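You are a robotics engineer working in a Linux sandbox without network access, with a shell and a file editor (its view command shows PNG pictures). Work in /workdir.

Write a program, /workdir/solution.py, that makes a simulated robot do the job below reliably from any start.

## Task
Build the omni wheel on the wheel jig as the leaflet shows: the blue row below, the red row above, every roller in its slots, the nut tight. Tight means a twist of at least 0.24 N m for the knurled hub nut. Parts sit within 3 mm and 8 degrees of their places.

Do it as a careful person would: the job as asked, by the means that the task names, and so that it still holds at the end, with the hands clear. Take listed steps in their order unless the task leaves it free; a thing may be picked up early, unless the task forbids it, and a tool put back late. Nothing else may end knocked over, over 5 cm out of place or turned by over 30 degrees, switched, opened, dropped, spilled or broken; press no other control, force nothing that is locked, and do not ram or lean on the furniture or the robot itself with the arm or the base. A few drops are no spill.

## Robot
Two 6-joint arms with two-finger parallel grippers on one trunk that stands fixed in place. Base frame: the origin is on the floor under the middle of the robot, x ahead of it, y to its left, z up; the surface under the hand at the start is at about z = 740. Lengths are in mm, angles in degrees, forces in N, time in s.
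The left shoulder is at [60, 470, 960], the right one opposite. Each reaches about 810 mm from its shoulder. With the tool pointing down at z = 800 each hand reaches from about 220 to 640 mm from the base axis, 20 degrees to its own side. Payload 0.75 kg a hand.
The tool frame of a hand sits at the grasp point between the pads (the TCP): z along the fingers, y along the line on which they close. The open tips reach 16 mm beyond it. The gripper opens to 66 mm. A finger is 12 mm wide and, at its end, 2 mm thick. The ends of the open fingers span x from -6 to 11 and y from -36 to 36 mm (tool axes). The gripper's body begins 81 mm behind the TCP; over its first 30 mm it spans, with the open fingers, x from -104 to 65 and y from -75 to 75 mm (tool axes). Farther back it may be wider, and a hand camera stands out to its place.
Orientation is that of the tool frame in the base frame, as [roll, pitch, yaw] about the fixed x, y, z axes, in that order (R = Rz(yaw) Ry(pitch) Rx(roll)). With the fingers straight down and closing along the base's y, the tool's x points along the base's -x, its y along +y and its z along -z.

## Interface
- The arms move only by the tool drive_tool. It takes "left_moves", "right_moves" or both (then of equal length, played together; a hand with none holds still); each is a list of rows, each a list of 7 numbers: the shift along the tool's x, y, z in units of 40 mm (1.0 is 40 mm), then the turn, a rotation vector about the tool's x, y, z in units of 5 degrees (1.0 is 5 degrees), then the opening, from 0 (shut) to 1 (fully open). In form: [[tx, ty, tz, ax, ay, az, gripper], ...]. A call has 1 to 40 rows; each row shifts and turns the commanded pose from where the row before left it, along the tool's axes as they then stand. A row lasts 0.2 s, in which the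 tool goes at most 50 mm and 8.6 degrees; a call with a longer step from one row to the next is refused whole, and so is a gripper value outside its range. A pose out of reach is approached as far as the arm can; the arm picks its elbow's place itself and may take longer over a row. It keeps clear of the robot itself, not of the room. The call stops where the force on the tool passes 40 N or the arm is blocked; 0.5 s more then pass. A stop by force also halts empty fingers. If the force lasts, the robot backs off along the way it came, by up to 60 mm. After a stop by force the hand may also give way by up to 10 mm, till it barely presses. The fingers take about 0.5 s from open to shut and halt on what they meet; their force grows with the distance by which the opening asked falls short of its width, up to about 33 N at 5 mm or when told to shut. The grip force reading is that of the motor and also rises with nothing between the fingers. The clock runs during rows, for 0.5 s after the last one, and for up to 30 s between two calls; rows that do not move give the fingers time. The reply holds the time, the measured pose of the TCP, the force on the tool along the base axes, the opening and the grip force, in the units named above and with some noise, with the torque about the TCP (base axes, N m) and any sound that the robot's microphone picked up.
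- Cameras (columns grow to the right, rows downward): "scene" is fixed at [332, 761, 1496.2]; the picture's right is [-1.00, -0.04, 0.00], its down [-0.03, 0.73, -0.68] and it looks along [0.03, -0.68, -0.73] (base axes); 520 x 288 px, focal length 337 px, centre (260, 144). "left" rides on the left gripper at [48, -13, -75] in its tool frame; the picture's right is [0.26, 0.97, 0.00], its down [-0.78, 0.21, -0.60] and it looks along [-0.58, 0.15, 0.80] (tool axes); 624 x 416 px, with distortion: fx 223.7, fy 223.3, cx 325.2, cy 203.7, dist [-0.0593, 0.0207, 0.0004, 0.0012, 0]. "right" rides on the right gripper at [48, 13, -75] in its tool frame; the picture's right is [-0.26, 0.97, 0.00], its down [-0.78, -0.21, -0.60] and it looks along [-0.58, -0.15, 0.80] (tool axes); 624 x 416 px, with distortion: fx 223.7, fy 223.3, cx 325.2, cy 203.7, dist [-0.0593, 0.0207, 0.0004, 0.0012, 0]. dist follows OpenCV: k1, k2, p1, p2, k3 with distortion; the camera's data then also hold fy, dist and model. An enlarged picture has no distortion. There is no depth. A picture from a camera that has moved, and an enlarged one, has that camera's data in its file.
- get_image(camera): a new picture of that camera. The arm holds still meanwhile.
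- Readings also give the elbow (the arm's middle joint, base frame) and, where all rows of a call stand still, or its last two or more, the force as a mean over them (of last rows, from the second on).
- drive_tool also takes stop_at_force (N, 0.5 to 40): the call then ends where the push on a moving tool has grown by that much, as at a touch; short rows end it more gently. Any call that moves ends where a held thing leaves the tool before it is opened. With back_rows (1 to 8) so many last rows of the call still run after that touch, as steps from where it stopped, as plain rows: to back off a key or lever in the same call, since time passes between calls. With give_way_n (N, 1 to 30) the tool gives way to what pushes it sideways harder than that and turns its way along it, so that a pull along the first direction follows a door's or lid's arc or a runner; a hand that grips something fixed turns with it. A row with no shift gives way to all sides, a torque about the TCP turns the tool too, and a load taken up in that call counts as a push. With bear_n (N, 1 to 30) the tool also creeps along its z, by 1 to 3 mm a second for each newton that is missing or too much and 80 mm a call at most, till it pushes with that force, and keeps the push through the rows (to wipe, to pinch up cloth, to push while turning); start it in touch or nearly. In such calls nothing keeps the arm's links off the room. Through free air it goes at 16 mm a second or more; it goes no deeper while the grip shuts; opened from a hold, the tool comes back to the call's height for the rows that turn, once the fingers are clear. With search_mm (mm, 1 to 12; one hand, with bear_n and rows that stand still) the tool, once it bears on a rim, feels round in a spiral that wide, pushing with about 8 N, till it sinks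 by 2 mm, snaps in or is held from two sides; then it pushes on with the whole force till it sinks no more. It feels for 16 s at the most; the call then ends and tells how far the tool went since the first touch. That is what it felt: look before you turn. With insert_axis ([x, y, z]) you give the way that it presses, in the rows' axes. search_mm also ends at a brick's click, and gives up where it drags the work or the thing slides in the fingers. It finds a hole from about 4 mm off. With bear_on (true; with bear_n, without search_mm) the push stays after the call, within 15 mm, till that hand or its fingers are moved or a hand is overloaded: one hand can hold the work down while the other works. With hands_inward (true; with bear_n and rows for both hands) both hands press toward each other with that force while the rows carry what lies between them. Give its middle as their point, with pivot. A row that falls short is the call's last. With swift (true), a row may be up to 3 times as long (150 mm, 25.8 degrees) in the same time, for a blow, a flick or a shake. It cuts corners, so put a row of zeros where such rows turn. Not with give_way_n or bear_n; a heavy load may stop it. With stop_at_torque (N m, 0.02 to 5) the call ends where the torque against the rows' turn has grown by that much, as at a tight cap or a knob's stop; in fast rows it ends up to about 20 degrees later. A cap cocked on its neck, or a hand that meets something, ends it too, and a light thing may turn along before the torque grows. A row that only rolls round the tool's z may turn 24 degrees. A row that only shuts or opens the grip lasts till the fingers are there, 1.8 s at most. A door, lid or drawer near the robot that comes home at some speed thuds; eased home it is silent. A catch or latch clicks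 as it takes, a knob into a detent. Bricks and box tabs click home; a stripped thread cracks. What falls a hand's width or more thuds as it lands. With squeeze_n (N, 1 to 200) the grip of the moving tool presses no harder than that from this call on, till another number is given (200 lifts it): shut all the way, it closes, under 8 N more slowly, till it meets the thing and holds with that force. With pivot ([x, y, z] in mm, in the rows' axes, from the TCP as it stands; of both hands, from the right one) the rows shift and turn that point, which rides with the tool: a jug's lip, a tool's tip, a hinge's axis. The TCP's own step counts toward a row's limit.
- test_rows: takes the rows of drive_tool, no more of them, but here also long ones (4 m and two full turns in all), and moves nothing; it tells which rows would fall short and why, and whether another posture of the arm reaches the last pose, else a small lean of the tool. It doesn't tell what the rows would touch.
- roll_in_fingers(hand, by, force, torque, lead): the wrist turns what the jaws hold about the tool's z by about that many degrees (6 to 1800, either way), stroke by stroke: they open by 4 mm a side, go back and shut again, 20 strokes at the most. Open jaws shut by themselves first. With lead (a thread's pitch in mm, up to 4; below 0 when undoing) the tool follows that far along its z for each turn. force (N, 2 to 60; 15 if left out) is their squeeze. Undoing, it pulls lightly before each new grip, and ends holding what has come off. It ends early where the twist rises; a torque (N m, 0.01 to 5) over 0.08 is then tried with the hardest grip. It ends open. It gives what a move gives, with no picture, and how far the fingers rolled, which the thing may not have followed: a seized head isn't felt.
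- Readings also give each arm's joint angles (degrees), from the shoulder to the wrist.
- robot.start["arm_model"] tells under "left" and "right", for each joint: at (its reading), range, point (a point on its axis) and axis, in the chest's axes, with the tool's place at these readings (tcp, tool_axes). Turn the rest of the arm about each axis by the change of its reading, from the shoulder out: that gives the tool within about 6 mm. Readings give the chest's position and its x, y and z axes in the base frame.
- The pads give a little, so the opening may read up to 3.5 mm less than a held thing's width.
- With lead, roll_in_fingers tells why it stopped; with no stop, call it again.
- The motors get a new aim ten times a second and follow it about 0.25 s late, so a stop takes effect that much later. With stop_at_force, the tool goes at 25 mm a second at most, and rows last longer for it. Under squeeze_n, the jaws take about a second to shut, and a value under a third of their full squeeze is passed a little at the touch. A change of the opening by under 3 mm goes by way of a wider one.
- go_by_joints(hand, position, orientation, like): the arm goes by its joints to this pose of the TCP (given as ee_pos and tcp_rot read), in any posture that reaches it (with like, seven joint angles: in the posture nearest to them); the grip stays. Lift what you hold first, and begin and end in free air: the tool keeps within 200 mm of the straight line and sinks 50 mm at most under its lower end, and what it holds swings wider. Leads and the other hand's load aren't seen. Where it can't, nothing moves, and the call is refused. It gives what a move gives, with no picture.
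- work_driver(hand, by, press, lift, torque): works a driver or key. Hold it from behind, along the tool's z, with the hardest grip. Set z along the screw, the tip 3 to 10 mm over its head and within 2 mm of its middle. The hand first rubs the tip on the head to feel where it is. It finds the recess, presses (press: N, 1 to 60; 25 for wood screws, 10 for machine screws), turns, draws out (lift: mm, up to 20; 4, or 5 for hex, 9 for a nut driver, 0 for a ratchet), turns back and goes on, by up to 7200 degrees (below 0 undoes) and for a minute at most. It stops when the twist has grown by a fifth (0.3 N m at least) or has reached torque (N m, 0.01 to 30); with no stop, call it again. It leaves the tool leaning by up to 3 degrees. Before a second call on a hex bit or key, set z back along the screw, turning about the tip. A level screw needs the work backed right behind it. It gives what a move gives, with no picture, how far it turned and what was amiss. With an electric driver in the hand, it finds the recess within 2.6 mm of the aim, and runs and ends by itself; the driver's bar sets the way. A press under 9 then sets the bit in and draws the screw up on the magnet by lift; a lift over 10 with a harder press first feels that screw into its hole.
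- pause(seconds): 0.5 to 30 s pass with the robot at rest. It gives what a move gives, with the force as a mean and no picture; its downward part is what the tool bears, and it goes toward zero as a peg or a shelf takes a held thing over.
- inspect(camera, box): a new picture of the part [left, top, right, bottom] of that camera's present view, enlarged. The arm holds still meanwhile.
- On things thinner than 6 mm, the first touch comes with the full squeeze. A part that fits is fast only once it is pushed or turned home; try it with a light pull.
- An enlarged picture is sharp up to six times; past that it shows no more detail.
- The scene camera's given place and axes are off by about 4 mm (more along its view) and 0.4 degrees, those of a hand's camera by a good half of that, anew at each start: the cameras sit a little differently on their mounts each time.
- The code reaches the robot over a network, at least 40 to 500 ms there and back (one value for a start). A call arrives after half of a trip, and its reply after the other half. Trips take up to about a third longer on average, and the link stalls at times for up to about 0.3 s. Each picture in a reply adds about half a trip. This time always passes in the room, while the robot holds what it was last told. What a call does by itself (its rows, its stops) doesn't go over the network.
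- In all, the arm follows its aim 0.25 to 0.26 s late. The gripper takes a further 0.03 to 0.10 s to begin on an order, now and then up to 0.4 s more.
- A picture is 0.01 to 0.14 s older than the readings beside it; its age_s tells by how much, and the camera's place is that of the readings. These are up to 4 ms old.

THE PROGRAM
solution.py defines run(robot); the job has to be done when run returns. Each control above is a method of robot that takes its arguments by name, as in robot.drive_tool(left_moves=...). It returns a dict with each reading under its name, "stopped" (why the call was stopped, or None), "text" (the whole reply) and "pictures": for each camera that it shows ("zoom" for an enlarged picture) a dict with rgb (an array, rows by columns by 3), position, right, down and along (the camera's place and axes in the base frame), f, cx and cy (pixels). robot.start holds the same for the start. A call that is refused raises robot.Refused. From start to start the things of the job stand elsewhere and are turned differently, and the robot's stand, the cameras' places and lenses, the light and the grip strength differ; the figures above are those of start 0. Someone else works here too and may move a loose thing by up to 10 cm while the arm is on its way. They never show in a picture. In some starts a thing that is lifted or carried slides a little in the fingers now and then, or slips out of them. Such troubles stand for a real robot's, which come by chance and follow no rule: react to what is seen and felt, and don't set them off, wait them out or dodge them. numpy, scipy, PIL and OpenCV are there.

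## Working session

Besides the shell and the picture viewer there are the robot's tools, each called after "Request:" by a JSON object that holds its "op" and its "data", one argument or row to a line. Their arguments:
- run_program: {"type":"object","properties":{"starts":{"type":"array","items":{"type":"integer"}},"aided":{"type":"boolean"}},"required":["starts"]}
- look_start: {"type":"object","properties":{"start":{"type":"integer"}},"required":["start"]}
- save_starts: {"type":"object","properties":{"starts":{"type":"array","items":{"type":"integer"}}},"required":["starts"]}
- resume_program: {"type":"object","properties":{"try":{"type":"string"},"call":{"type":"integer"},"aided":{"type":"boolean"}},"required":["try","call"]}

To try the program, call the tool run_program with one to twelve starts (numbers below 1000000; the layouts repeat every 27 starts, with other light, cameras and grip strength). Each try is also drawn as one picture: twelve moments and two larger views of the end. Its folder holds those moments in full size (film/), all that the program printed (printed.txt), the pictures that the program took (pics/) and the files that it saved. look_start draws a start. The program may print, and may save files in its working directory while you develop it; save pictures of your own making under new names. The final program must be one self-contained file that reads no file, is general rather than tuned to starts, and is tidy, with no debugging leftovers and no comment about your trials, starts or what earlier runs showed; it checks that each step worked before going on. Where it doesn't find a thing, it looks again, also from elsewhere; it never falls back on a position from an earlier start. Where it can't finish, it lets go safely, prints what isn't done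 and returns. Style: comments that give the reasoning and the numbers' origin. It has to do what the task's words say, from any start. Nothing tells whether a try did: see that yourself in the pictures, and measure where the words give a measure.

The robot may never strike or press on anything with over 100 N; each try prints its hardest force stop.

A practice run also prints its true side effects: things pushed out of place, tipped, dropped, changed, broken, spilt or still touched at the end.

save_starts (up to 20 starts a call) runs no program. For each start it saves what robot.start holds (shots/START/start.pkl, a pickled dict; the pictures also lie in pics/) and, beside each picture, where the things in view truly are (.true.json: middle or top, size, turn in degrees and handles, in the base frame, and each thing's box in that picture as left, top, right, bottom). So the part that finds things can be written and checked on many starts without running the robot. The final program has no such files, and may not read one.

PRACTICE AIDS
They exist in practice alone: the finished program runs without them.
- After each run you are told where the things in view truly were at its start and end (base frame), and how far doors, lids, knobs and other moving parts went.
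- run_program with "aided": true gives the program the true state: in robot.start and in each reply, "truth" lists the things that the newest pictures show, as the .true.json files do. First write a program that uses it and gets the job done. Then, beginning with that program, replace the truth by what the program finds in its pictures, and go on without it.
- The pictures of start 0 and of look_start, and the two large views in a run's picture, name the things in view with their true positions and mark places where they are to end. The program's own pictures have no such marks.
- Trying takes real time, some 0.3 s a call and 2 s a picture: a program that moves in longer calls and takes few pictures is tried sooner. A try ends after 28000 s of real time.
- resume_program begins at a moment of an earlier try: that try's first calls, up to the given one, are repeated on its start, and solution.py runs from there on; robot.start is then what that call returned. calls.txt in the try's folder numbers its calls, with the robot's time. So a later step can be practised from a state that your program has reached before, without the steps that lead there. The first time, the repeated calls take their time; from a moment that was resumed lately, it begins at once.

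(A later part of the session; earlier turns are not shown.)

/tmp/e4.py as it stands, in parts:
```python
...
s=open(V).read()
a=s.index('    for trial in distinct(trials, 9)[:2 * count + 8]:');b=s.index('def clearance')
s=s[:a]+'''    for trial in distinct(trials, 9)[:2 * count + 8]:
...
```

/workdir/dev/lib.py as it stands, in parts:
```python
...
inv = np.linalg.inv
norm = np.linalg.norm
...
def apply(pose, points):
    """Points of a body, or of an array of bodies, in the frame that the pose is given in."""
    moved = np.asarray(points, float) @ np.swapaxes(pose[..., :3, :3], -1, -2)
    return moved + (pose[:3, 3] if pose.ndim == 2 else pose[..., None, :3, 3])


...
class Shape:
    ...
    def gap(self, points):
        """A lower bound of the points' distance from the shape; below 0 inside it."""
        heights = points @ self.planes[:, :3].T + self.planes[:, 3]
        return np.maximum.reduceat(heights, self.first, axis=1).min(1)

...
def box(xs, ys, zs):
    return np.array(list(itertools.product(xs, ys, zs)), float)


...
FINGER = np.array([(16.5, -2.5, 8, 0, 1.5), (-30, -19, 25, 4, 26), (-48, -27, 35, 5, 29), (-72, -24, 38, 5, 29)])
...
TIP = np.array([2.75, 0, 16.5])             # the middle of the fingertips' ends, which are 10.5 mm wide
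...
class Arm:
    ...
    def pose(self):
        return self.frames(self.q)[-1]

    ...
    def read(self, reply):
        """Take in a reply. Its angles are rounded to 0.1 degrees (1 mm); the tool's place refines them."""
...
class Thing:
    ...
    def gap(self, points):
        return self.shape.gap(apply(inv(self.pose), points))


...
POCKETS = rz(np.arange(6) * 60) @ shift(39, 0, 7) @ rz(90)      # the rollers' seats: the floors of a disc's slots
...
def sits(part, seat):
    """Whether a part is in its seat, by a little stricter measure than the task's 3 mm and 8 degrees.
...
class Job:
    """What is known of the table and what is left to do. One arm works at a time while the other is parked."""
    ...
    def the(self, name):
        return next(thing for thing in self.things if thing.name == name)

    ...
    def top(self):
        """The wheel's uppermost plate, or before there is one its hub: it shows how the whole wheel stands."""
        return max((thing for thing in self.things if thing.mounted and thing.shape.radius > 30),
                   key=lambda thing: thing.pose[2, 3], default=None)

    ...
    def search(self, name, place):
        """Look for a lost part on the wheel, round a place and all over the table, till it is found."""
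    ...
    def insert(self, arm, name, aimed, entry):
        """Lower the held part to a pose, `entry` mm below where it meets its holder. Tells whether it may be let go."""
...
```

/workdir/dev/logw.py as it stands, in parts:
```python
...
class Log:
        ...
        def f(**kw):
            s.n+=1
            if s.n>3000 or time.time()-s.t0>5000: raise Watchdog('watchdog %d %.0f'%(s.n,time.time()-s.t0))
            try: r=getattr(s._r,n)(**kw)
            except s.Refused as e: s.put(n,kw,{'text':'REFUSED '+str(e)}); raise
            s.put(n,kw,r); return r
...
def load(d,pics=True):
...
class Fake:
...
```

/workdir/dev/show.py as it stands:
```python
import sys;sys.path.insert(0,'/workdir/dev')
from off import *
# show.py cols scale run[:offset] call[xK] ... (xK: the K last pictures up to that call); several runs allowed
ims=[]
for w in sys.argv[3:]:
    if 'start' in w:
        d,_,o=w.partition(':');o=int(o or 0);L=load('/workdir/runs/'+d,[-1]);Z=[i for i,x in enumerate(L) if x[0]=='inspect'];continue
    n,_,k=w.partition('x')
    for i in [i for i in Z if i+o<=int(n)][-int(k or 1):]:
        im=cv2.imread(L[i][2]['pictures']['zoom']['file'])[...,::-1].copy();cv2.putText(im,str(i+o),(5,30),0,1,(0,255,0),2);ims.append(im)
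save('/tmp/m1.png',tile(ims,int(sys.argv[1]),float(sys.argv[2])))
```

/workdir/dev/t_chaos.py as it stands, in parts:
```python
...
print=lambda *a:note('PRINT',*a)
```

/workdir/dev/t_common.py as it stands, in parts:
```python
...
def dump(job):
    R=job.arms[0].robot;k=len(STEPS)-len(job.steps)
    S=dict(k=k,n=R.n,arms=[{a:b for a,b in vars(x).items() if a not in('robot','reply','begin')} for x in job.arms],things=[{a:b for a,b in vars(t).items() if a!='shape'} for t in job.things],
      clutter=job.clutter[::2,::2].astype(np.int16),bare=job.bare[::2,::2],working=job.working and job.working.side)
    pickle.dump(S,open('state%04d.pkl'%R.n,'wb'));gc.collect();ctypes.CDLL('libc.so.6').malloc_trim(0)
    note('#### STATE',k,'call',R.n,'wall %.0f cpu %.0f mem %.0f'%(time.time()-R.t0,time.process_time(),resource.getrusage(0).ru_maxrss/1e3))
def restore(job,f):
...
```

```bash
cd /workdir && grep -A75 "CHAOS drop 1247" runs/030_start16/notes.txt | grep -v "^  at" | cut -c1-150; echo ======; grep -A60 "CHAOS drop 765" runs/030_start17/notes.txt | grep -v "^  at"| cut -c1-150
```

```text
CHAOS drop 1247 nut [482.1 147.6 851.8] 0.76
TROUBLE 1249 chaos: the held thing left the tool [503.3 181.3 891.7]
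PRINT Looking again: chaos: the held thing left the tool.
#### STATE 18 call 1253 wall 2278 cpu 234 mem 289
SEARCH 1253 nut [503.2 183.3 878.7]
wheel 1269 [0.3 0.4 0.7 0.1 0.1 -2.6] 0.62
examined 1295 nut [507.9 194.9 832.4] 0.52 3
found nut [507.9 194.9 832.4] 0.52
SEARCHED 1295 nut ok
   sits nut [2.2 -1.1 -12.8] 19.21
== plan 1295 nut [507.9 194.9 832.4] left 0.30 33.40 True [10.2 8.8]
saw 1298 nut [0.4 0.2 -0.1 0.0 -0.1 0.0] 0.64
saw 1300 nut [0.5 0.0 -0.1 0.2 -0.2 -0.0] 0.70
closing [0.2 -0.4 -0.1 -0.5] 0.38
closed [1.5 -0.4 -0.0 -0.7] 34.80 17.90
in hand 1309 [1.2 -0.4 7.3 0.8 7.2 0.1] [22.1 50.0] [0.6 -0.4 27.9] 34.70
goal cost 0.01 0
in hand 1314 [-0.2 0.0 -0.1 -0.4 0.3 -0.0] [47.8] [0.4 -0.3 27.8] 34.70
down [-0.7 -0.6 0.2 -0.8] [-0.7 0.6] 0.53
examined 1330 nut [509.7 195.7 840.5] 0.39 3
TROUBLE 1330 the nut is not in its seat [500.6 236.7 952.5]
PRINT Looking again: the nut is not in its seat.
#### STATE 18 call 1334 wall 2529 cpu 297 mem 289
SEARCH 1334 nut [509.7 195.7 840.5]
wheel 1350 [0.2 0.2 0.9 0.1 0.2 -2.6] 0.63
examined 1376 nut [508.7 195.0 832.3] 0.58 3
found nut [508.7 195.0 832.3] 0.58
SEARCHED 1376 nut ok
   sits nut [0.5 -1.9 -13.1] 16.99
== plan 1376 nut [508.7 195.0 832.3] left 0.72 33.40 True [4.1 20.9]
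saw 1379 nut [-0.2 -0.2 -0.1 0.1 0.1 -0.0] 0.49
saw 1381 nut [-0.1 0.0 -0.2 0.1 0.5 0.0] 0.51
closing [-0.2 -0.1 0.1 -0.9] -0.80
closed [0.3 -0.5 0.1 -0.8] 34.20 17.70
in hand 1390 [0.4 -0.8 0.8 1.1 -18.2 -0.3] [36.5 50.3] [7.9 -0.8 21.0] 34.20
goal cost 0.02 0
in hand 1394 [-0.4 -0.1 0.3 0.1 -2.0 -0.0] [48.2] [7.5 -0.9 21.3] 34.20
down [-0.0 -0.1 -0.1 -0.1] [-1.9 0.6] 1.27
examined 1413 nut [509.7 192.6 844.9] 0.25 3
TROUBLE 1413 the nut is not in its seat [501.0 237.3 952.9]
PRINT Looking again: the nut is not in its seat.
#### STATE 18 call 1417 wall 2741 cpu 353 mem 289
SEARCH 1417 nut [509.7 192.6 844.9]
wheel 1433 [0.0 -0.1 1.4 -0.0 0.3 -2.6] 0.67
examined 1442 nut [509.0 193.0 835.1] 0.48 3
found nut [509.0 193.0 835.1] 0.48
SEARCHED 1442 nut ok
   sits nut [-0.8 -1.0 -10.6] 23.31
== plan 1442 nut [509.0 193.0 835.1] left 0.56 33.40 True [5.5 17.9]
saw 1445 nut [0.6 -0.3 0.3 -0.0 -0.2 -0.1] 0.50
saw 1447 nut [-0.3 -0.8 0.6 -0.3 0.2 0.1] 0.80
======
CHAOS drop 765 blue cover [562.2 133.3 862.9] 0.86
TROUBLE 767 chaos: the held thing left the tool [556.6 106.1 904.8]
PRINT Looking again: chaos: the held thing left the tool.
#### STATE 8 call 771 wall 1550 cpu 148 mem 287
SEARCH 771 blue cover [561.4 99.9 889.2]
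wheel 788 [-0.1 0.4 -0.0 -0.0 -0.5 1.4] 0.64
examined 813 blue cover [656.7 228.2 755.9] 0.22 3
examined 923 blue cover [654.8 226.7 762.1] 0.54 3
found blue cover [654.8 226.7 762.1] 0.54
SEARCHED 923 blue cover ok
wheel 939 [0.0 0.2 -0.2 -0.1 -0.5 1.3] 0.60
row [527.2 117.3 785.6] 0.40
row [564.6 60.6 785.3] 0.38
row [559.0 137.6 785.9] 0.49
row [596.2 81.0 786.1] 0.33
row [528.9 77.8 785.7] 0.53
row [594.5 119.0 786.2] 0.61
#### STATE 8 call 939 wall 1958 cpu 237 mem 287
== plan 939 blue cover [654.8 226.7 762.1] left 4.92 38 True [23.4 39.3]
saw 942 blue cover [-0.5 0.0 0.6 0.1 0.1 0.4] 0.52
saw 944 blue cover [0.1 0.0 0.9 0.1 0.1 -0.0] 0.52
closing [-0.0 -0.4 0.1 1.0] 0.94
closed [1.1 -0.1 0.3 -2.1] 0.00 0.10
TROUBLE 951 the fingers missed the blue cover [653.3 231.1 777.6]
PRINT Looking again: the fingers missed the blue cover.
#### STATE 8 call 955 wall 1976 cpu 238 mem 287
SEARCH 955 blue cover [654.5 226.8 763.5]
examined 980 blue cover [654.6 226.9 764.2] 0.60 3
found blue cover [654.6 226.9 764.2] 0.60
SEARCHED 980 blue cover ok
wheel 996 [-0.0 0.4 -0.1 -0.1 -0.5 1.3] 0.65
row [527.2 117.4 785.7] 0.44
row [564.5 60.8 785.4] 0.37
row [559.0 137.8 786.0] 0.50
row [596.1 81.2 786.2] 0.34
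row [528.8 77.9 785.8] 0.48
row [594.5 119.2 786.3] 0.60
#### STATE 8 call 996 wall 2043 cpu 240 mem 287
== plan 996 blue cover [654.6 226.9 764.2] left 5.25 38 True [19.5 39.4]
saw 999 blue cover [-0.0 -0.0 -0.3 0.1 -0.2 -0.0] 0.57
saw 1001 blue cover [0.1 0.2 -0.1 -0.1 -0.0 0.0] 0.41
closing [0.5 0.5 0.2 -0.9] -0.14
closed [-0.3 -0.1 -0.2 -1.1] 0.00 0.10
TROUBLE 1010 the fingers missed the blue cover [655.8 226.9 781.1]
PRINT Looking again: the fingers missed the blue cover.
#### STATE 8 call 1014 wall 2063 cpu 241 mem 287
SEARCH 1014 blue cover [654.6 227.0 763.7]
examined 1039 blue cover [654.4 226.7 764.1] 0.60 3
found blue cover [654.4 226.7 764.1] 0.60
SEARCHED 1039 blue cover ok
wheel 1055 [0.0 0.4 -0.1 -0.2 -0.4 1.2] 0.63
```

```bash
cd /workdir && rm -f /tmp/m1.png; OMP_NUM_THREADS=1 python3 dev/show.py 4 0.55 030_start3 1144x2 030_start17 923x2 030_start16 1295x3 1309 1330x3 1376 && echo ok
```

```text
ok
```

View /tmp/m1.png

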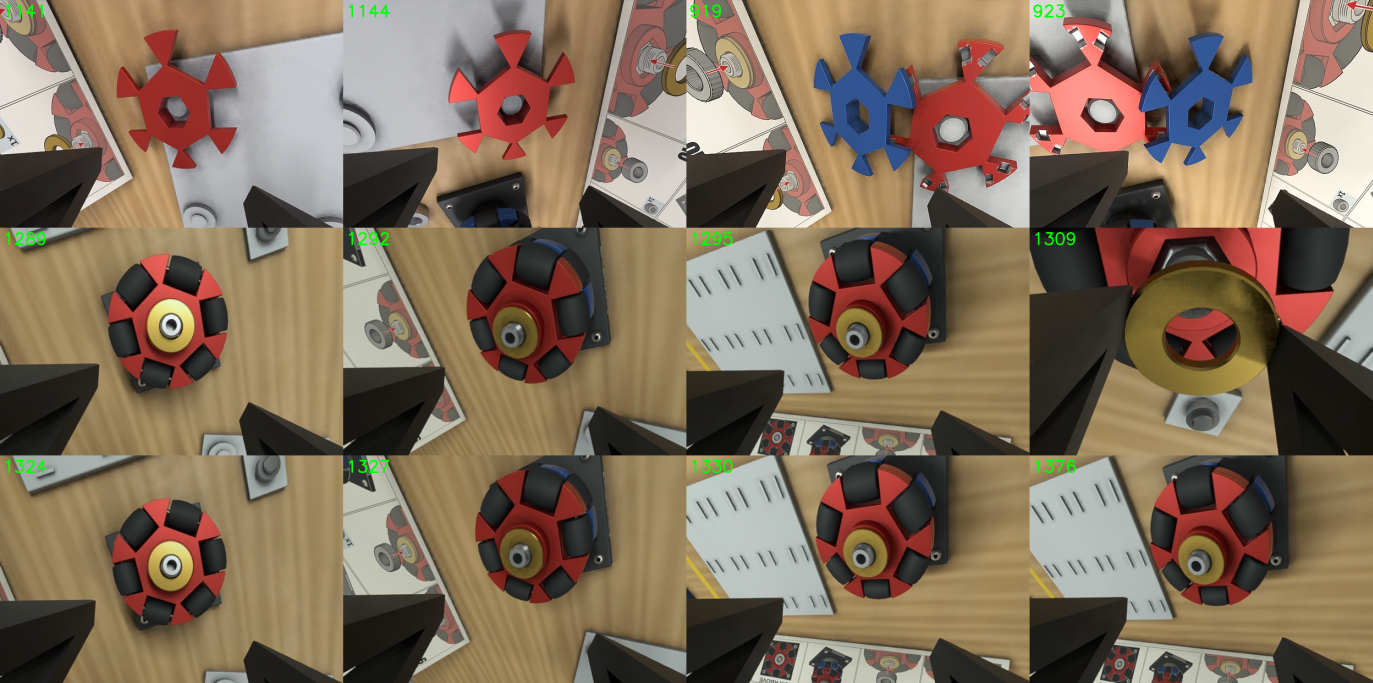

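```bash
cd /workdir && grep -v "^  at\|^saw\|^clos\|^in hand\|^goal\|^down\|^####\|   sits" runs/030_start8/notes.txt | cut -c1-120 | awk 'NR<=112' | sed 's/^found /f /; s/^examined /e /' | tr '\n' ';'; echo; grep -B3 -A6 "fell short" runs/030_start0/notes.txt | cut -c1-140 | head -24
```

```text
f jig [568.1 92.6 753.6] 0.58;f tray [546.2 -102.6 742.0] 0.79;f board [548.1 312.4 748.7] 0.31;f blue cover [416.5 382.1 751.8] 0.52;f blue disc [491.7 243.8 755.7] 0.46;f red disc [617.6 256.0 754.7] 0.43;f red cover [649.9 421.5 750.2] 0.39;f nut [461.4 -263.9 746.9] 0.78;f washer [389.3 11.2 755.7] 0.76;f hub [472.5 38.4 776.6] 0.53;f roller [478.4 -24.3 758.7] 0.65;f roller [420.8 -89.3 751.0] 0.62;f roller [346.2 -212.9 751.0] 0.62;f roller [534.8 -98.1 759.4] 0.59;f roller [566.0 -178.9 760.0] 0.57;f roller [684.6 -173.2 751.9] 0.56;f roller [610.9 117.5 761.2] 0.56;f roller [476.2 -181.8 761.1] 0.55;f roller [474.0 141.2 750.9] 0.55;f roller [392.4 131.0 750.5] 0.52;f roller [611.6 63.2 761.2] 0.49;f roller [591.3 -272.5 751.9] 0.38;socket [25.1 79.7] 89.50 [-0.7 0.0 -0.1 0.0 0.1 -0.1];== plan 116 roller [610.4 118.1 761.0] left 10.98 34.60 False [30.0 0.3];== plan 147 roller [611.0 63.7 761.0] left 21.44 24 False [29.4 28.0];== plan 187 hub [472.0 39.0 776.2] left 1.90 22 True [24.0 23.9];CHAOS drop 205 hub [503.2 56.6 772.4] 0.33;TROUBLE 207 chaos: the held thing left the tool [534.4 67.9 866.1];PRINT Looking again: chaos: the held thing left the tool.;SEARCH 211 hub [536.0 67.5 842.0];e 253 hub [351.5 53.5 762.1] 0.02 3;e 262 hub [444.9 71.6 756.7] 0.15 3;e 273 hub [469.8 -47.8 745.3] 0.02 3;e 285 hub [560.4 104.3 793.0] 0.10 3;e 396 hub [542.9 92.7 793.5] 0.06 3;e 407 hub [475.8 -181.9 771.8] 0.05 3;e 418 hub [386.7 126.3 749.8] 0.04 3;e 428 hub [553.3 131.5 757.5]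 0.10 3;e 440 hub [276.5 -283.0 774.8] 0.01 3;e 449 hub [713.5 -120.1 776.4] 0.11 3;e 458 hub [515.4 -321.1 778.2] 0.12 3;e 469 hub [487.1 529.2 776.4] 0.08 3;e 479 hub [553.7 36.9 769.3] 0.01 3;e 489 hub [284.5 306.2 775.5] 0.01 3;SEARCHED 489 hub LOST;SEARCH 489 hub [568.3 91.8 756.8];e 529 hub [432.8 70.8 751.9] 0.25 3;e 540 hub [597.3 -20.9 748.1] 0.07 3;e 550 hub [419.0 -71.7 751.7] 0.03 3;e 563 hub [552.2 96.4 801.2] 0.09 3;e 575 hub [732.1 -74.3 777.8] 0.08 3;e 689 hub [514.7 -322.5 777.1] 0.11 3;e 701 hub [574.0 144.9 764.7] 0.05 3;e 712 hub [714.4 -120.6 776.3] 0.11 3;e 723 hub [526.9 75.0 754.0] 0.02 3;SEARCHED 723 hub LOST;EXC 723 Traceback (most recent call last):;  File "solution.py", line 2053, in build;    try: super().build();         ~~~~~~~~~~~~~^^;  File "solution.py", line 1972, in build;    self.mount(name, self.the(holder), seat);    ~~~~~~~~~~^^^^^^^^^^^^^^^^^^^^^^^^^^^^^^;  File "solution.py", line 2084, in mount;    if not CH.get('trial') or len(STEPS)-len(s.steps)<CH['after']: return super().mount(name,holder,seat);                                                                          ~~~~~~~~~~~~~^^^^^^^^^^^^^^^^^^;  File "solution.py", line 2042, in mount;    super().mount(*a);    ~~~~~~~~~~~~~^^^^;  File "solution.py", line 1856, in mount;    raise Trouble(f"no {name} is to be seen");<run_path>.Trouble: no hub is to be seen;;PRINT Held up: no hub is to be seen.;END twist 0 steps left 19;f jig [567.7 93.2 755.0] 0.75;f tray [546.1 -102.0 742.7] 0.78;f board [548.4 312.1 749.1] 0.36;f blue cover [416.6 381.9 752.4] 0.52;f blue disc [491.7 243.5 756.2] 0.45;f red disc [617.3 255.8 755.8] 0.44;f red cover [649.9 420.9 751.9] 0.37;f nut [461.3 -263.2 746.9] 0.80;f washer [388.8 11.7 755.7] 0.79;e 850 hub [460.8 -260.7 778.8] 0.10 3;e 859 hub [514.6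 -322.6 777.5] 0.14 3;e 868 hub [475.4 -182.2 776.0] 0.10 3;e 878 hub [716.7 -120.0 776.9] 0.14 3;f roller [420.3 -88.7 751.1] 0.68;f roller [473.2 141.7 751.2] 0.62;f roller [477.7 -23.8 758.8] 0.62;f roller [346.1 -212.4 750.8] 0.61;f roller [350.4 78.6 750.3] 0.60;f roller [534.2 -97.6 759.6] 0.58;f roller [565.6 -178.1 759.9] 0.57;f roller [475.9 -181.1 761.0] 0.56;f roller [684.0 -172.4 752.0] 0.56;f roller [401.4 102.6 751.0] 0.56;f roller [385.7 128.4 750.7] 0.48;f roller [591.3 -270.6 750.4] 0.46;socket [79.6 25.0] -0.45 [-0.7 -0.2 0.5 0.1 0.2 -0.0];SEARCH 890 hub [568.0 92.4 757.2];e 932 hub [445.8 69.2 754.8] 0.21 3;e 943 hub [553.0 96.8 799.5] 0.07 3;e 954 hub [592.0 -14.7 755.0] 0.03 3;e 965 hub [584.2 259.1 755.4] 0.02 3;e 1078 hub [443.2 69.4 753.6] 0.50 3;f hub [443.2 69.4 753.6] 0.50;SEARCHED 1078 hub ok;== plan 1078 hub [443.2 69.4 753.6] left 9.81 25.40 False [35.9 63.2];== plan 1110 hub [375.0 260.0 776.0] left 1.75 22 True [21.0 20.8];e 1155 hub [568.5 93.1 804.3] 0.60 3;
  turn 60 [33.5 29.8 28.2] [-0.3 2.2 1.7 -0.9] 32.00 32.90
  turn 65 [38.8 33.3 35.1] [-0.2 2.3 2.3 -1.0] 32.00 32.90
  turn 70 [51.3 39.4 44.9] [-0.0 2.3 2.6 -0.9] 32.10 32.70
TROUBLE 1441 the left arm fell short [509.9 54.6 854.8]
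PRINT Looking again: the left arm fell short.
wheel 1461 [0.4 0.5 0.8 0.4 0.0 -2.2] 0.65
examined 1471 nut [511.6 49.7 839.0] 0.75 3
   sits nut [-0.5 -0.5 0.5] 1.86
wheel 1488 [0.1 0.6 1.0 0.2 -0.0 -2.0] 0.63
#### STATE 19 call 1490 wall 2889 cpu 153 mem 291
END twist 0.45 steps left 0
```

```bash
cd /workdir && for s in 3 7 8 9 15 17; do echo "=== $s"; n=$(grep -n "TROUBLE.*roller is not in its seat" runs/030_start$s/notes.txt | head -1 | cut -d: -f1); head -$((n+9)) runs/030_start$s/notes.txt | tail -42 | awk '/== plan/ && !p {p=1} p' | grep -v "^  at\|PRINT\|####\|^SEARCH\|^closing" | cut -c1-130; done
```

```text
=== 3
== plan 662 roller [416.5 -206.2 758.9] right 8.11 34.60 True [0.4 45.1]
saw 667 roller [0.0 -0.1 0.3 -0.1 0.1 -0.2] 0.62
saw 669 roller [-0.1 0.2 0.4 0.1 -0.1 0.3] 0.58
closed [1.4 0.8 0.3 -0.8] 33.30 17.20
in hand 680 [-0.7 -0.5 -1.7 0.8 -0.0 4.3] [63.4] [0.5 -0.5 11.5] 33.30
goal cost 9.61 0
in hand 684 [0.1 0.0 -0.2 0.8 0.1 0.4] [52.5] [0.5 -0.5 11.3] 33.30
saw 685 red disc [-0.1 -0.8 -0.1 -0.1 -0.1 -0.1] 0.65
down [0.0 -0.4 -0.1 -0.8] [0.7 1.1] 1.24
examined 705 roller [533.1 76.5 812.5] 0.15 3
TROUBLE 705 the roller is not in its seat [517.9 112.5 917.2]
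wheel 726 [-0.4 1.2 0.4 -0.0 -0.5 2.2] 0.52
examined 736 roller [533.2 76.9 817.7] 0.58 3
found roller [533.2 76.9 817.7] 0.58
   sits roller [-0.4 0.1 6.9] 22.54
== plan 736 roller [533.2 76.9 817.7] left 16.89 22.20 True [29.3 36.2]
=== 7
== plan 464 roller [499.6 -11.9 759.0] left 15.68 34.60 True [25.0 30.1]
saw 467 roller [-0.6 0.2 0.4 -0.0 0.2 0.0] 0.50
saw 469 roller [-0.0 0.2 0.3 -0.0 0.2 -0.1] 0.39
closed [-0.2 -1.0 0.1 -2.3] 33.70 17.60
in hand 479 [-0.6 0.1 -0.0 -0.7 0.0 -0.7] [40.3] [0.0 0.1 11.5] 33.70
goal cost 10.13 0
in hand 483 [0.2 -0.2 -0.3 1.2 -0.0 -0.2] [50.7] [0.2 -0.1 11.3] 33.70
saw 484 blue disc [0.1 -0.1 -0.1 0.1 -0.1 -0.3] 0.45
down [-0.6 -0.4 -0.2 -2.6] [1.3 0.8] -1.12
examined 509 roller [591.3 121.2 786.3] 0.46 3
   sits roller [3.1 0.0 0.5] 4.50
TROUBLE 509 the roller is not in its seat [554.3 113.4 894.9]
wheel 529 [-0.0 -0.2 0.7 -0.1 -0.6 9.4] 0.52
examined 539 roller [591.0 121.3 786.6] 0.55 3
found roller [591.0 121.3 786.6] 0.55
   sits roller [-0.9 -0.0 0.5] 2.72
=== 8
== plan 1450 roller [420.2 -88.3 751.0] left 18.99 22.20 True [35.5 35.9]
saw 1454 roller [-0.9 0.2 0.1 1.7 0.2 -0.1] 0.53
saw 1456 roller [-0.4 0.3 0.4 0.7 0.1 -0.3] 0.53
closed [-0.5 0.7 0.2 -1.0] 20.70 19.00
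in hand 1468 [0.5 0.4 -0.9 0.3 2.2 -0.4] [56.0] [1.9 0.4 12.9] 20.70
goal cost 4.82 0
in hand 1472 [0.1 -0.0 -0.2 0.1 -0.1 -0.1] [44.6] [2.1 0.4 12.7] 20.70
saw 1473 blue disc [-0.1 -0.4 0.0 -0.3 0.0 -0.1] 0.57
down [0.7 0.4 0.2 -0.4] [-0.6 0.3] 0.50
examined 1496 roller [599.6 112.7 785.5] -0.21 3
TROUBLE 1496 the roller is not in its seat [562.5 106.8 895.3]
wheel 1516 [-0.2 1.0 0.0 -0.0 -0.6 1.0] 0.57
examined 1526 roller [610.9 118.3 761.2] 0.15 3
examined 1537 roller [595.6 51.7 764.0] -0.28 3
examined 1547 roller [582.1 139.8 762.4] 0.00 3
examined 1574 roller [607.8 121.0 761.5] 0.42 3
examined 1585 roller [597.7 106.4 769.5] 0.12 3
=== 9
== plan 486 roller [432.1 -275.9 751.0] right 16.98 34.60 True [0.5 45.3]
saw 491 roller [-0.1 -0.2 0.4 0.3 0.1 -0.6] 0.55
saw 493 roller [-0.1 -0.4 0.5 0.2 0.1 0.3] 0.53
closed [-0.1 0.4 -0.2 0.1] 33.50 19.20
in hand 505 [0.4 0.7 -0.7 -4.5 0.0 0.1] [54.4] [1.2 0.7 13.5] 33.50
goal cost 16.20 0
in hand 510 [0.0 0.0 -0.1 -0.0 -0.0 -0.3] [55.0] [1.2 0.8 13.4] 33.50
saw 511 blue disc [0.0 -0.2 0.1 -0.4 -0.0 0.2] 0.44
down [0.4 0.6 -0.1 0.9] [1.0 -0.2] 0.95
examined 531 roller [543.6 68.9 789.6] 0.21 3
   sits roller [0.3 0.6 4.1] 6.95
TROUBLE 531 the roller is not in its seat [505.3 67.6 896.5]
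wheel 551 [-0.2 0.7 1.0 0.1 -0.6 -2.1] 0.45
examined 561 roller [544.5 68.7 792.3] 0.55 3
found roller [544.5 68.7 792.3] 0.55
   sits roller [-0.1 -0.1 6.6] 20.06
== plan 561 roller [544.5 68.7 792.3] left 19.70 22.20 True [29.9 42.1]
=== 15
== plan 334 roller [335.0 105.0 751.0] left 2.62 34.60 True [0.3 4.9]
saw 338 roller [0.2 1.1 0.2 -0.0 -0.3 -0.2] 0.58
saw 340 roller [-0.4 0.1 0.1 -0.0 0.4 0.1] 0.55
closed [-0.4 -0.5 0.1 -2.2] 34.00 17.10
in hand 353 [0.1 -0.1 0.1 -0.1 -0.0 -0.7] [73.7] [2.4 -0.1 11.9] 34.00
goal cost 3.87 0
in hand 357 [0.1 0.0 0.0 0.0 0.0 0.1] [71.1] [2.5 -0.1 11.9] 34.00
saw 358 blue disc [0.3 0.3 -0.3 -0.0 -0.2 0.0] 0.54
down [-0.2 -0.3 -0.0 -0.4] [-0.1 0.0] 1.81
examined 379 roller [542.6 168.8 786.7] 0.18 3
TROUBLE 379 the roller is not in its seat [521.9 203.2 886.3]
wheel 400 [-0.4 -0.1 0.5 -0.4 -0.1 0.7] 0.52
examined 410 roller [544.1 166.8 786.4] 0.45 3
found roller [544.1 166.8 786.4] 0.45
   sits roller [-1.2 0.4 0.7] 2.01
=== 17
== plan 485 roller [330.0 -5.0 751.0] left 11.64 34.60 True [5.0 30.6]
saw 488 roller [-0.1 -1.6 0.1 0.0 -0.1 -0.3] 0.67
saw 490 roller [-0.0 0.3 0.1 -0.0 0.0 -0.2] 0.62
closed [0.3 -0.0 -0.3 -2.3] 33.90 17.20
in hand 499 [0.2 -0.2 0.2 -0.4 0.0 -0.4] [75.6] [2.8 -0.2 11.9] 33.90
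goal cost 14.03 0
in hand 503 [-0.1 0.0 0.1 -0.0 0.0 0.1] [74.7] [2.7 -0.2 12.1] 33.90
saw 505 blue disc [0.1 -0.1 -0.2 -0.1 -0.0 -0.1] 0.57
down [0.5 -0.3 -0.2 -0.3] [0.0 0.0] 0.29
examined 528 roller [594.8 118.7 787.7] 0.20 3
TROUBLE 528 the roller is not in its seat [556.5 112.3 895.5]
wheel 548 [-0.1 0.7 0.1 -0.1 -0.4 8.3] 0.49
examined 558 roller [595.1 120.0 793.9] 0.57 3
found roller [595.1 120.0 793.9] 0.57
   sits roller [-2.7 -0.6 8.5] 21.79
== plan 558 roller [595.1 120.0 793.9] left 20.36 22.20 True [42.5 29.0]
```

```bash
cd /workdir && grep -A22 "== plan 1450" runs/030_start8/notes.txt | cut -c1-110 | tail -13; grep "== plan" runs/030_start8/notes.txt | cut -c1-100 | sed -n 8,16p; rm -f /tmp/m1.png; OMP_NUM_THREADS=1 python3 dev/show.py 3 0.7 030_start8 1472 1473 1496x2 1574x2 && echo ok
```

```text
in hand 1468 [0.5 0.4 -0.9 0.3 2.2 -0.4] [56.0] [1.9 0.4 12.9] 20.70
goal cost 4.82 0
in hand 1472 [0.1 -0.0 -0.2 0.1 -0.1 -0.1] [44.6] [2.1 0.4 12.7] 20.70
saw 1473 blue disc [-0.1 -0.4 0.0 -0.3 0.0 -0.1] 0.57
  at 12 [0.5 -0.0 0.0 1.3] [-0.0 -0.4] 1.75
  at 8 [-1.3 0.5 -0.1 -2.7] [0.2 0.3] 0.79
  at 5 [-2.1 -0.4 -0.3 -1.9] [-0.1 0.4] 0.19
  at 2.00 [-0.3 -0.4 -0.0 0.4] [0.0 0.2] -0.22
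  at 0.00 [3.1 -0.1 0.4 2.6] [0.1 -0.7] 0.64
down [0.7 0.4 0.2 -0.4] [-0.6 0.3] 0.50
examined 1496 roller [599.6 112.7 785.5] -0.21 3
TROUBLE 1496 the roller is not in its seat [562.5 106.8 895.3]
PRINT Looking again: the roller is not in its seat.
== plan 1249 roller [401.3 103.0 751.2] left 4.52 34.60 True [0.9 25.0]
== plan 1293 roller [385.6 128.7 751.1] left 3.21 34.60 True [0.4 15.2]
== plan 1331 roller [350.2 78.8 750.9] left 7.37 34.60 True [1.2 25.9]
== plan 1369 roller [473.1 142.0 751.2] left 10.78 34.60 True [5.0 35.0]
== plan 1407 roller [477.6 -23.3 758.8] left 10.10 34.60 True [30.0 30.6]
== plan 1450 roller [420.2 -88.3 751.0] left 18.99 22.20 True [35.5 35.9]
== plan 1725 roller [534.2 -97.2 759.3] right 25.39 34.60 False [7.2 0.3]
== plan 1756 roller [360.0 -80.0 751.0] left 18.07 22.20 True [30.0 33.2]
== plan 1817 roller [607.8 121.0 761.5] right 1007.44 22.20 False [31.6 30.0]
ok
```

View /tmp/m1.png

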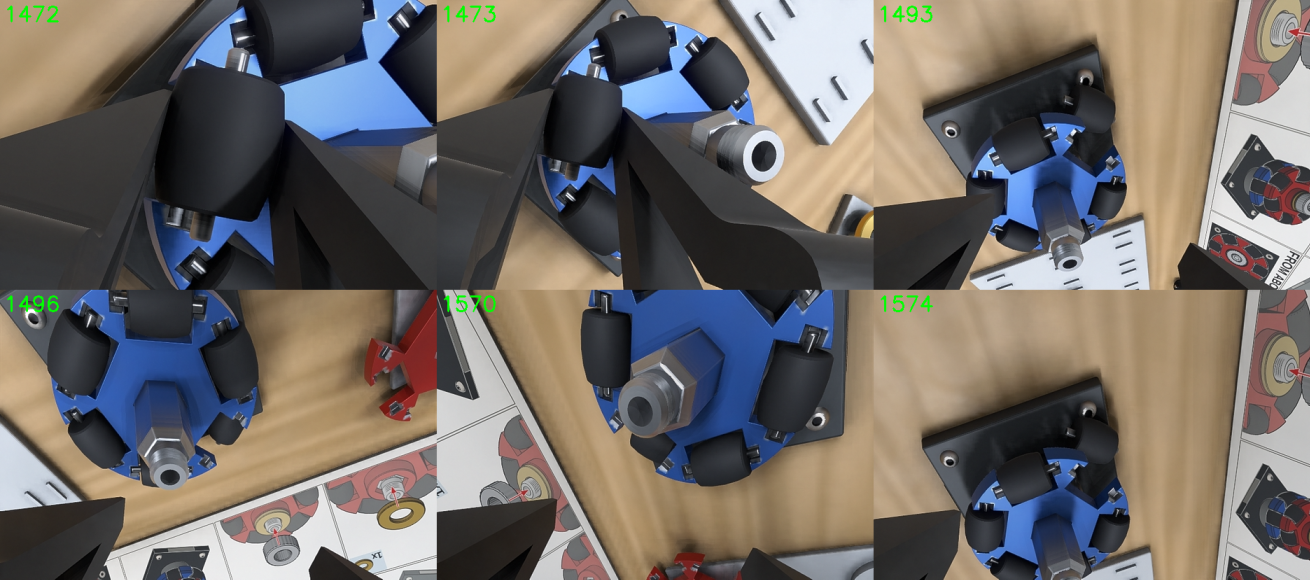

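```bash
cd /workdir && cat > dev/t_drops.py <<'E'
# all roller placements: grip, costs, release height, clearances, outcome
import sys,re;sys.path.insert(0,'/workdir/dev')
from off import *
lib.note=lambda *a:0
rows=[]
for d in sorted(sum([glob.glob(f'/workdir/runs/{r}_start*') for r in sys.argv[1:]],[])):
    run=d.split('/')[-1];N=open(d+'/notes.txt').read();L=load(d,[-1]);F=sorted(glob.glob(d+'/state*.pkl'))
    for blk in N.split('== plan ')[1:]:
        m=re.match(r'(\d+) roller \[(.*?)\] (\w+) (\S+) (\S+) True \[(\S+) (\S+)\]',blk);e=re.search(r'\ndown .*\nexamined (\d+) roller \[(.*?)\] (\S+) 3\n(   sits.*\n)?(TROUBLE)?',blk)
        if not m or not e: continue
        n=int(m[1]);job=Job(Fake(None));restore(job,[f for f in F if int(f[-8:-4])<=n][-1]);a=job.arms[m[3]=='right']
        h=np.array(re.findall(r'in hand \d+ \[.*?\] \[.*?\] \[(.*?)\]',blk[:e.start()])[-1].split(),float)
        k=next(i for i in range(int(e[1]),n,-1) if L[i][1].get('squeeze_n')==200)
        a.read(L[k-1][2]);T0=a.pose;w0=a.width;a.read(L[k][2]);T1=a.pose;w1=a.width;a.read(L[k+1][2]);T2=a.pose
        disc=job.top();P=apply(T0,h);seat=min(disc.pose@POCKETS,key=lambda s:norm(s[:3,3]-P));loc=apply(inv(seat),P)
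        def fp(w):
            lv=np.linspace(16.5,-56,60);S=np.array([np.interp(lv,FINGER[::-1,0],c) for c in FINGER[::-1].T]).T
            p=np.concatenate([box(np.linspace(x0,x1,12),(y0+w/2,y1+w/2),[z]) for z,x0,x1,y0,y1 in S]);return np.r_[p,p*[1,-1,1]]
        X=apply(T0,fp(w1));rs=[t for t in job.things if t.mounted and t.name=='roller']
        g=[job.the('hub').gap(X).min(),disc.gap(X).min(),min([t.gap(X).min() for t in rs]+[99])]
        mv=(apply(T1,TIP)-apply(T0,TIP))@seat[:3,:3];up=(apply(T2,TIP)-apply(T1,TIP))@seat[:3,:3]
        bad=bool(e[5]);w=re.search(r'wheel \d+ \[(.*?)\]',blk)
        rows.append(dict(run=run,n=k,disc=disc.name[0],w=float(m[5]),lean=float(m[7]),loc=loc,g=np.array(g),mv=mv,up=up,bad=bad,spin=w[1].split()[-1] if bad and w else '',dw=w1-w0,z=T0[:3,2]@seat[:3,:3],side=m[3][0]))
pickle.dump(rows,open('/tmp/drops.pkl','wb'))
E
OMP_NUM_THREADS=1 python3 dev/t_drops.py 027 030 024 && python3 - <<'E'
import pickle,numpy as np
np.set_printoptions(precision=1,suppress=True,linewidth=200)
R=pickle.load(open('/tmp/drops.pkl','rb'));print(len(R))
def p(r): print(r['run'],r['n'],r['disc'],r['side'],r['w'],'lean %.0f'%r['lean'],'z',r['z'],'loc',r['loc'],'gap',r['g'],'mv',r['mv'],'up',r['up'][:2],'BAD '+r['spin'] if r['bad'] else '')
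for r in R:
    if r['w']<30: p(r)
print()
for r in R:
    if r['w']>30 and r['bad']: p(r)
E=[r for r in R if r['w']>30]
for lo,hi in((-9,2),(2,4),(4,6),(6,8),(8,10),(10,12),(12,30)):
    S=[r for r in E if lo<=r['loc'][2]<hi];print('height',lo,hi,len(S),sum(r['bad'] for r in S))
E
```

```text
397
024_start10 813 r l 22.2 lean 15 z [-0.3 -0.  -1. ] loc [ 0.1 -1.1  9.5] gap [ 4.6  2.6 12.4] mv [ 0.6  0.8 -2. ] up [-1.1 -0.3] 
024_start10 861 r l 22.2 lean 22 z [-0.2  0.5 -0.8] loc [-0.6 -0.8  8.1] gap [ 9.5  4.8 11.5] mv [ 0.5 -0.4 -3.7] up [ 2.4 14.2] BAD -4.2
024_start10 1996 r l 22.2 lean 21 z [-0.1  0.4 -0.9] loc [ 2.7 -3.   4.8] gap [11.9  4.  14.7] mv [ 2.2  5.6 -3.9] up [1.6 7.4] BAD -4.5
024_start11 1528 r l 22.2 lean 25 z [ 0.3  0.2 -0.9] loc [-0.9 -0.   7.1] gap [ 8.3  2.7 14.4] mv [-0.3 -0.3 -0.6] up [-1.2 -1. ] 
024_start11 1618 r r 22.2 lean 36 z [ 0.5  0.4 -0.8] loc [ 0.2 -0.1  6.4] gap [ 9.9  2.7 11.5] mv [-1.  -1.1 -1.3] up [-1.   0.5] 
024_start12 502 b r 22.2 lean 47 z [ 0.7  0.1 -0.7] loc [1.  0.3 7.7] gap [3.4 2.7 7.6] mv [ 0.4 -0.2 -0.2] up [-1.7  0.7] 
024_start13 567 b r 22.2 lean 42 z [ 0.7  0.1 -0.7] loc [-0.7  0.3  6.5] gap [ 3.3 -0.8  5.7] mv [-0.1 -2.3  0.2] up [-1.3  1.5] 
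024_start13 1000 r r 22.2 lean 36 z [ 0.5  0.4 -0.8] loc [-0.3  0.6  6.2] gap [ 8.   3.4 12.1] mv [0.  0.  0.1] up [-1.7 -2.2] 
024_start14 607 r l 22.2 lean 42 z [-0.7  0.2 -0.7] loc [0.4 0.4 4.5] gap [ 8.1  0.9 13.9] mv [ 0.8  1.  -0.1] up [-0.7 -1.2] 
024_start14 975 r l 22.2 lean 25 z [-0.3  0.4 -0.9] loc [ 0.6 -0.3  5.4] gap [ 9.4  2.3 13. ] mv [-0.4  0.3  0.1] up [-0.9 -2.3] 
024_start15 717 r r 22.2 lean 48 z [-0.6  0.5 -0.7] loc [0.  0.4 4. ] gap [8.7 2.3 9. ] mv [-0.3  0.9  1.2] up [-0.7 -4.4] 
024_start16 733 r l 22.2 lean 28 z [ 0.4  0.3 -0.9] loc [-0.5  0.1  5.6] gap [ 8.1  2.  12.8] mv [ 0.3 -0.3 -0.3] up [-0.3 -0.6] 
024_start16 772 r l 22.2 lean 36 z [ 0.6  0.2 -0.8] loc [ 0.4 -0.7  7.3] gap [8.6 1.5 9.9] mv [0.2 0.2 0.2] up [-0.5 -0.7] 
024_start4 553 b r 22.2 lean 29 z [ 0.4  0.2 -0.9] loc [ 0.3 -0.8 10. ] gap [ 3.5  2.  13.1] mv [-0.4  0.1  0.1] up [-1.5  1.4] 
024_start4 779 r r 22.2 lean 29 z [-0.4  0.2 -0.9] loc [0.5 0.3 8.6] gap [ 8.2  2.5 15.1] mv [ 0.3  0.3 -0.4] up [1.  0.4] 
024_start4 967 r r 22.2 lean 27 z [ 0.2  0.4 -0.9] loc [-1.6 -0.6  2.1] gap [ 9.7  1.3 11.7] mv [ 0.3 -1.   0.2] up [0.8 0.2] 
024_start6 1014 b r 22.2 lean 48 z [ 0.7  0.2 -0.7] loc [-0.1 -0.2  6.3] gap [8.9 2.6 7.8] mv [ 0.4  0.3 -0.8] up [ 0.1 -0.9] 
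024_start6 1308 b l 22.2 lean 22 z [-0.2  0.3 -0.9] loc [1.9 0.4 6.6] gap [ 6.5  1.9 12.3] mv [ 1.1 -1.  -1. ] up [-1.8  1.6] 
024_start6 1564 r r 22.2 lean 36 z [ 0.6 -0.1 -0.8] loc [-2.8  0.7 10.4] gap [ 2.1  0.9 22.7] mv [-0.7 -0.6  0.8] up [-0.1  0.5] 
024_start6 1645 r r 22.2 lean 26 z [-0.5  0.1 -0.8] loc [-0.3  0.5 10.6] gap [ 7.5  2.7 15.5] mv [-0.3 -0.1 -0.2] up [ 0.2 -0.6] 
024_start6 1771 r r 22.2 lean 28 z [ 0.4  0.5 -0.8] loc [-0.6 -0.5  5.7] gap [ 9.   2.3 11.4] mv [-0.5  3.1 -1.9] up [-1.7 -0.3] 
027_start27 507 b r 22.2 lean 34 z [-0.5  0.3 -0.8] loc [-0.2 -0.3  6. ] gap [ 4.4  2.9 11.8] mv [ 0.8  2.5 -1.3] up [2.9 3. ] 
027_start28 693 r l 22.2 lean 42 z [-0.4  0.2 -0.9] loc [-0.1  0.3  5.4] gap [ 7.7  1.6 17.2] mv [-0.2 -0.  -0.4] up [0.1 0.4] 
027_start28 783 r r 22.2 lean 51 z [ 0.6  0.5 -0.6] loc [ 0.6 -0.2  0.9] gap [9.8 3.  6.8] mv [-0.8 -0.4 -1.6] up [-2.9  0.1] 
027_start29 911 r r 22.2 lean 51 z [ 0.6  0.4 -0.6] loc [ 0.4 -1.2  3.2] gap [9.3 2.7 6.7] mv [ 0.2 -0.8 -2.1] up [-4.9 -1.4] 
027_start31 1232 r r 22.2 lean 27 z [-0.5  0.3 -0.8] loc [0.2 0.5 6.9] gap [ 7.1  2.3 12.7] mv [0.3 0.3 0. ] up [-0.2 -0.9] 
027_start33 970 r r 22.2 lean 40 z [ 0.4  0.3 -0.8] loc [ 0.1 -1.9  5. ] gap [ 9.   0.8 12.5] mv [ 0.  -2.1 -1.1] up [-5.7 12.2] 
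027_start37 766 r l 22.2 lean 18 z [-0.2  0.3 -0.9] loc [0.2 0.2 4.4] gap [ 7.6  1.2 13.4] mv [ 0.2 -0.2 -0.4] up [0.1 0.8] 
027_start38 772 r r 22.2 lean 36 z [-0.6  0.  -0.8] loc [0.3 1.2 9.1] gap [ 3.8  0.8 15.9] mv [-1.6 -0.9  0.5] up [2.7 1.5] 
027_start40 855 r r 22.2 lean 45 z [ 0.5  0.6 -0.6] loc [0.7 0.2 1.1] gap [9.2 2.8 6.7] mv [-2.3  4.8 -1.4] up [-1.4 -0.8] 
027_start44 701 r l 22.2 lean 48 z [-0.6  0.4 -0.7] loc [-1.2 -0.4  4.2] gap [ 9.4  2.3 10.6] mv [-0.1 -0.5  0.1] up [1.9 3.6] 
027_start44 835 r r 22.2 lean 49 z [-0.5  0.7 -0.6] loc [-0.1  0.3  0.6] gap [10.9  3.   4.6] mv [ 5.1  6.7 -1.4] up [ 1.9 -1.2] 
030_start0 842 r r 22.2 lean 40 z [-0.6  0.  -0.8] loc [1.5 1.  8.5] gap [ 4.3  1.1 21.8] mv [ 0.6 -2.7  0.3] up [0.8 2.2] 
030_start14 985 r l 22.2 lean 41 z [-0.8  0.1 -0.6] loc [ 0.5 -0.7  6.7] gap [10.9  3.7 18. ] mv [-2.1  3.4 -2.9] up [-1.7  6.1] 
030_start15 882 r r 22.2 lean 48 z [-0.6  0.5 -0.6] loc [ 0.1 -0.2  0.1] gap [10.6  1.9  8.4] mv [ 0.1 -0.5 -0. ] up [ 2.3 -0.5] 
030_start16 727 r l 22.2 lean 5 z [-0.1  0.  -1. ] loc [ 0.2 -0.5  7.5] gap [ 3.2  0.7 11.8] mv [-0.9 -1.8  0.5] up [0.2 1.3] 
030_start16 892 r l 22.2 lean 40 z [-0.4  0.3 -0.9] loc [ 0.7 -0.5  6.6] gap [ 9.   1.6 13.2] mv [ 0.2 -0.2 -0.1] up [1.  1.5] 
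030_start16 933 r l 22.2 lean 48 z [ 0.6  0.3 -0.8] loc [-0.4  0.7  5.6] gap [ 8.1  1.8 10.6] mv [ 0.6 -0.7 -0.1] up [0.4 0.1] 
030_start3 503 b r 22.2 lean 36 z [ 0.6  0.1 -0.8] loc [-0.2 -0.5  8.5] gap [3.4 0.9 8.8] mv [ 0.3 -0.1  0. ] up [-0.1  1.6] 
030_start3 762 r l 22.2 lean 36 z [-0.1  0.6 -0.8] loc [-0.1 -0.2 -0.1] gap [10.9  1.9  7.4] mv [-0.1 -0.2 -0.1] up [-0.4 -0.7] 
030_start3 800 r l 22.2 lean 33 z [-0.5  0.2 -0.8] loc [-0.1  0.6  6.3] gap [ 7.2  1.4 11.6] mv [0.3 0.8 0. ] up [-0.5 -2.5] 
030_start5 798 b r 22.2 lean 25 z [ 0.4  0.2 -0.9] loc [-0.6 -0.1  9.2] gap [ 3.8  1.5 10.7] mv [-0.  -0.5 -0.2] up [-1.2  0.8] 
030_start7 949 r r 22.2 lean 55 z [ 0.7  0.4 -0.6] loc [-1.8 -1.2  3.1] gap [10.3  2.2  7.1] mv [0.  0.7 0.1] up [-3.4 -0.4] 
030_start8 1485 b l 22.2 lean 36 z [-0.6  0.2 -0.8] loc [-0.2 -0.6  6.4] gap [2.8 0.1 6.9] mv [-0.2  1.9 -0.2] up [-0.6  1.6] BAD 1.0
030_start8 1790 b l 22.2 lean 33 z [-0.5  0.2 -0.8] loc [-0.6 -0.3  7.2] gap [ 4.7  1.6 10.8] mv [ 0.5  0.3 -0.7] up [0.1 0.1] 
030_start8 2062 r l 22.2 lean 29 z [-0.4  0.2 -0.9] loc [-0.6 -0.7  4.5] gap [ 7.7  0.7 14.9] mv [ 0.1 -0.1 -0.1] up [ 0.9 -0.5] 
030_start9 590 b l 22.2 lean 42 z [-0.6  0.2 -0.7] loc [0.8 0.5 5.9] gap [6.8 1.9 8.3] mv [-0.4 -0.6 -1. ] up [ 0.9 -0. ] 
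030_start9 912 r r 22.2 lean 43 z [ 0.5  0.3 -0.8] loc [-1.1 -2.   5.3] gap [10.9  1.3 10. ] mv [-0.3  0.6 -0.9] up [-4.9  5.2] 

024_start10 1109 r l 34.6 lean 0 z [ 0.  0. -1.] loc [ 0.8 -0.8  8.7] gap [21.4 -1.2  1.9] mv [ 0.3 -0.1 -0.3] up [ 0.8 -0.1] BAD -5.0
024_start10 1315 r l 34.6 lean 1 z [-0.1  0.  -1. ] loc [ 0.6 -1.1  9.7] gap [21.6 -0.2  3.2] mv [-1.7 -1.1  0.2] up [-0.8  0.7] BAD -4.5
024_start10 1563 r l 34.6 lean 1 z [-0.1  0.  -1. ] loc [ 1.6 -2.2 10.3] gap [22.5 -2.2  3.1] mv [-1.   0.3 -0.3] up [0.5 0.3] BAD -3.4
024_start10 1780 r l 34.6 lean 0 z [-0.  0. -1.] loc [ 1.9 -2.4  7.5] gap [24. -0.  4.] mv [-0.8 -0.2  0. ] up [0.5 0.4] BAD -3.2
024_start11 368 b l 34.6 lean 26 z [-0.  -0.5 -0.9] loc [-0.6 -0.1 13.2] gap [7.6 0.4 2.6] mv [ 0.1 -0.1 -0. ] up [1.1 1.1] BAD 0.0
024_start11 1458 r r 34.6 lean 45 z [-0.1  0.6 -0.8] loc [-0.7  0.2 10.8] gap [27.5  5.2  9.2] mv [ 0.2  0.2 -0.1] up [ 0.8 -2. ] BAD -0.1
024_start14 908 r l 34.6 lean 15 z [ 0.1  0.  -1. ] loc [ 0.2 -0.4 11.1] gap [24.   1.7  3.7] mv [-0.   0.1 -0.1] up [-0.4  0.3] BAD 0.0
024_start4 894 r r 34.6 lean 22 z [ 0.2  0.1 -1. ] loc [ 0.1 -0.5 15.8] gap [24.7  0.8  3.7] mv [-0.3  0.3 -0. ] up [-0.1  0.9] BAD -0.0
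024_start6 939 b l 34.6 lean 35 z [-0.1 -0.6 -0.8] loc [-0.6 -0.1 13.3] gap [ 7.9  4.8 11.6] mv [-0.7  0.4 -0.1] up [0.7 0.4] BAD -0.0
024_start6 1232 b l 34.6 lean 25 z [-0.1  0.3 -0.9] loc [ 0.9  0.4 13. ] gap [15.7 -0.2  2.7] mv [-0.1 -0.3 -0.1] up [0.6 0.2] BAD -0.1
024_start6 1455 r r 34.6 lean 45 z [ 0.  -0.7 -0.7] loc [ 0.5 -0.3 12.5] gap [10.4  0.4 18.1] mv [ 1.6  0.9 -0.7] up [-1.2  0.4] BAD 0.1
027_start29 452 b l 34.6 lean 15 z [-0.1  0.  -1. ] loc [-0.2 -0.2  8.6] gap [15.3  0.5  2.8] mv [0.1 0.1 0.1] up [0.9 0.3] BAD -0.2
030_start15 369 b l 34.6 lean 5 z [-0.  -0.1 -1. ] loc [-0.   0.   8.4] gap [15.5  0.2 99. ] mv [ 0.3 -0.3 -0.3] up [1.4 0.1] BAD 0.7
030_start17 517 b l 34.6 lean 31 z [-0.1 -0.5 -0.9] loc [-0.  -0.5 11.7] gap [6.8 0.3 2.6] mv [ 1.2 -0.5  0.7] up [0.3 1.4] BAD 8.3
030_start3 691 r r 34.6 lean 45 z [-0.  -0.7 -0.7] loc [-0.6  1.   9.9] gap [10.1 -0.3 17.2] mv [-1.6 -0.3  0.5] up [ 1.4 -0.5] BAD 2.2
030_start7 497 b l 34.6 lean 30 z [-0.1 -0.6 -0.8] loc [0.1 0.7 8.2] gap [ 7.3 -1.9  0.1] mv [-0.8  0.6  1.2] up [0.4 0.8] BAD 9.4
030_start9 517 b r 34.6 lean 45 z [ 0.1 -0.7 -0.7] loc [ 0.4 -0.6 12.8] gap [7.2 3.5 2.2] mv [ 0.2  0.3 -0.5] up [-1.   0.9] BAD -2.1
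height -9 2 0 0
height 2 4 0 0
height 4 6 9 0
height 6 8 42 1
height 8 10 112 6
height 10 12 111 4
height 12 30 67 6
```

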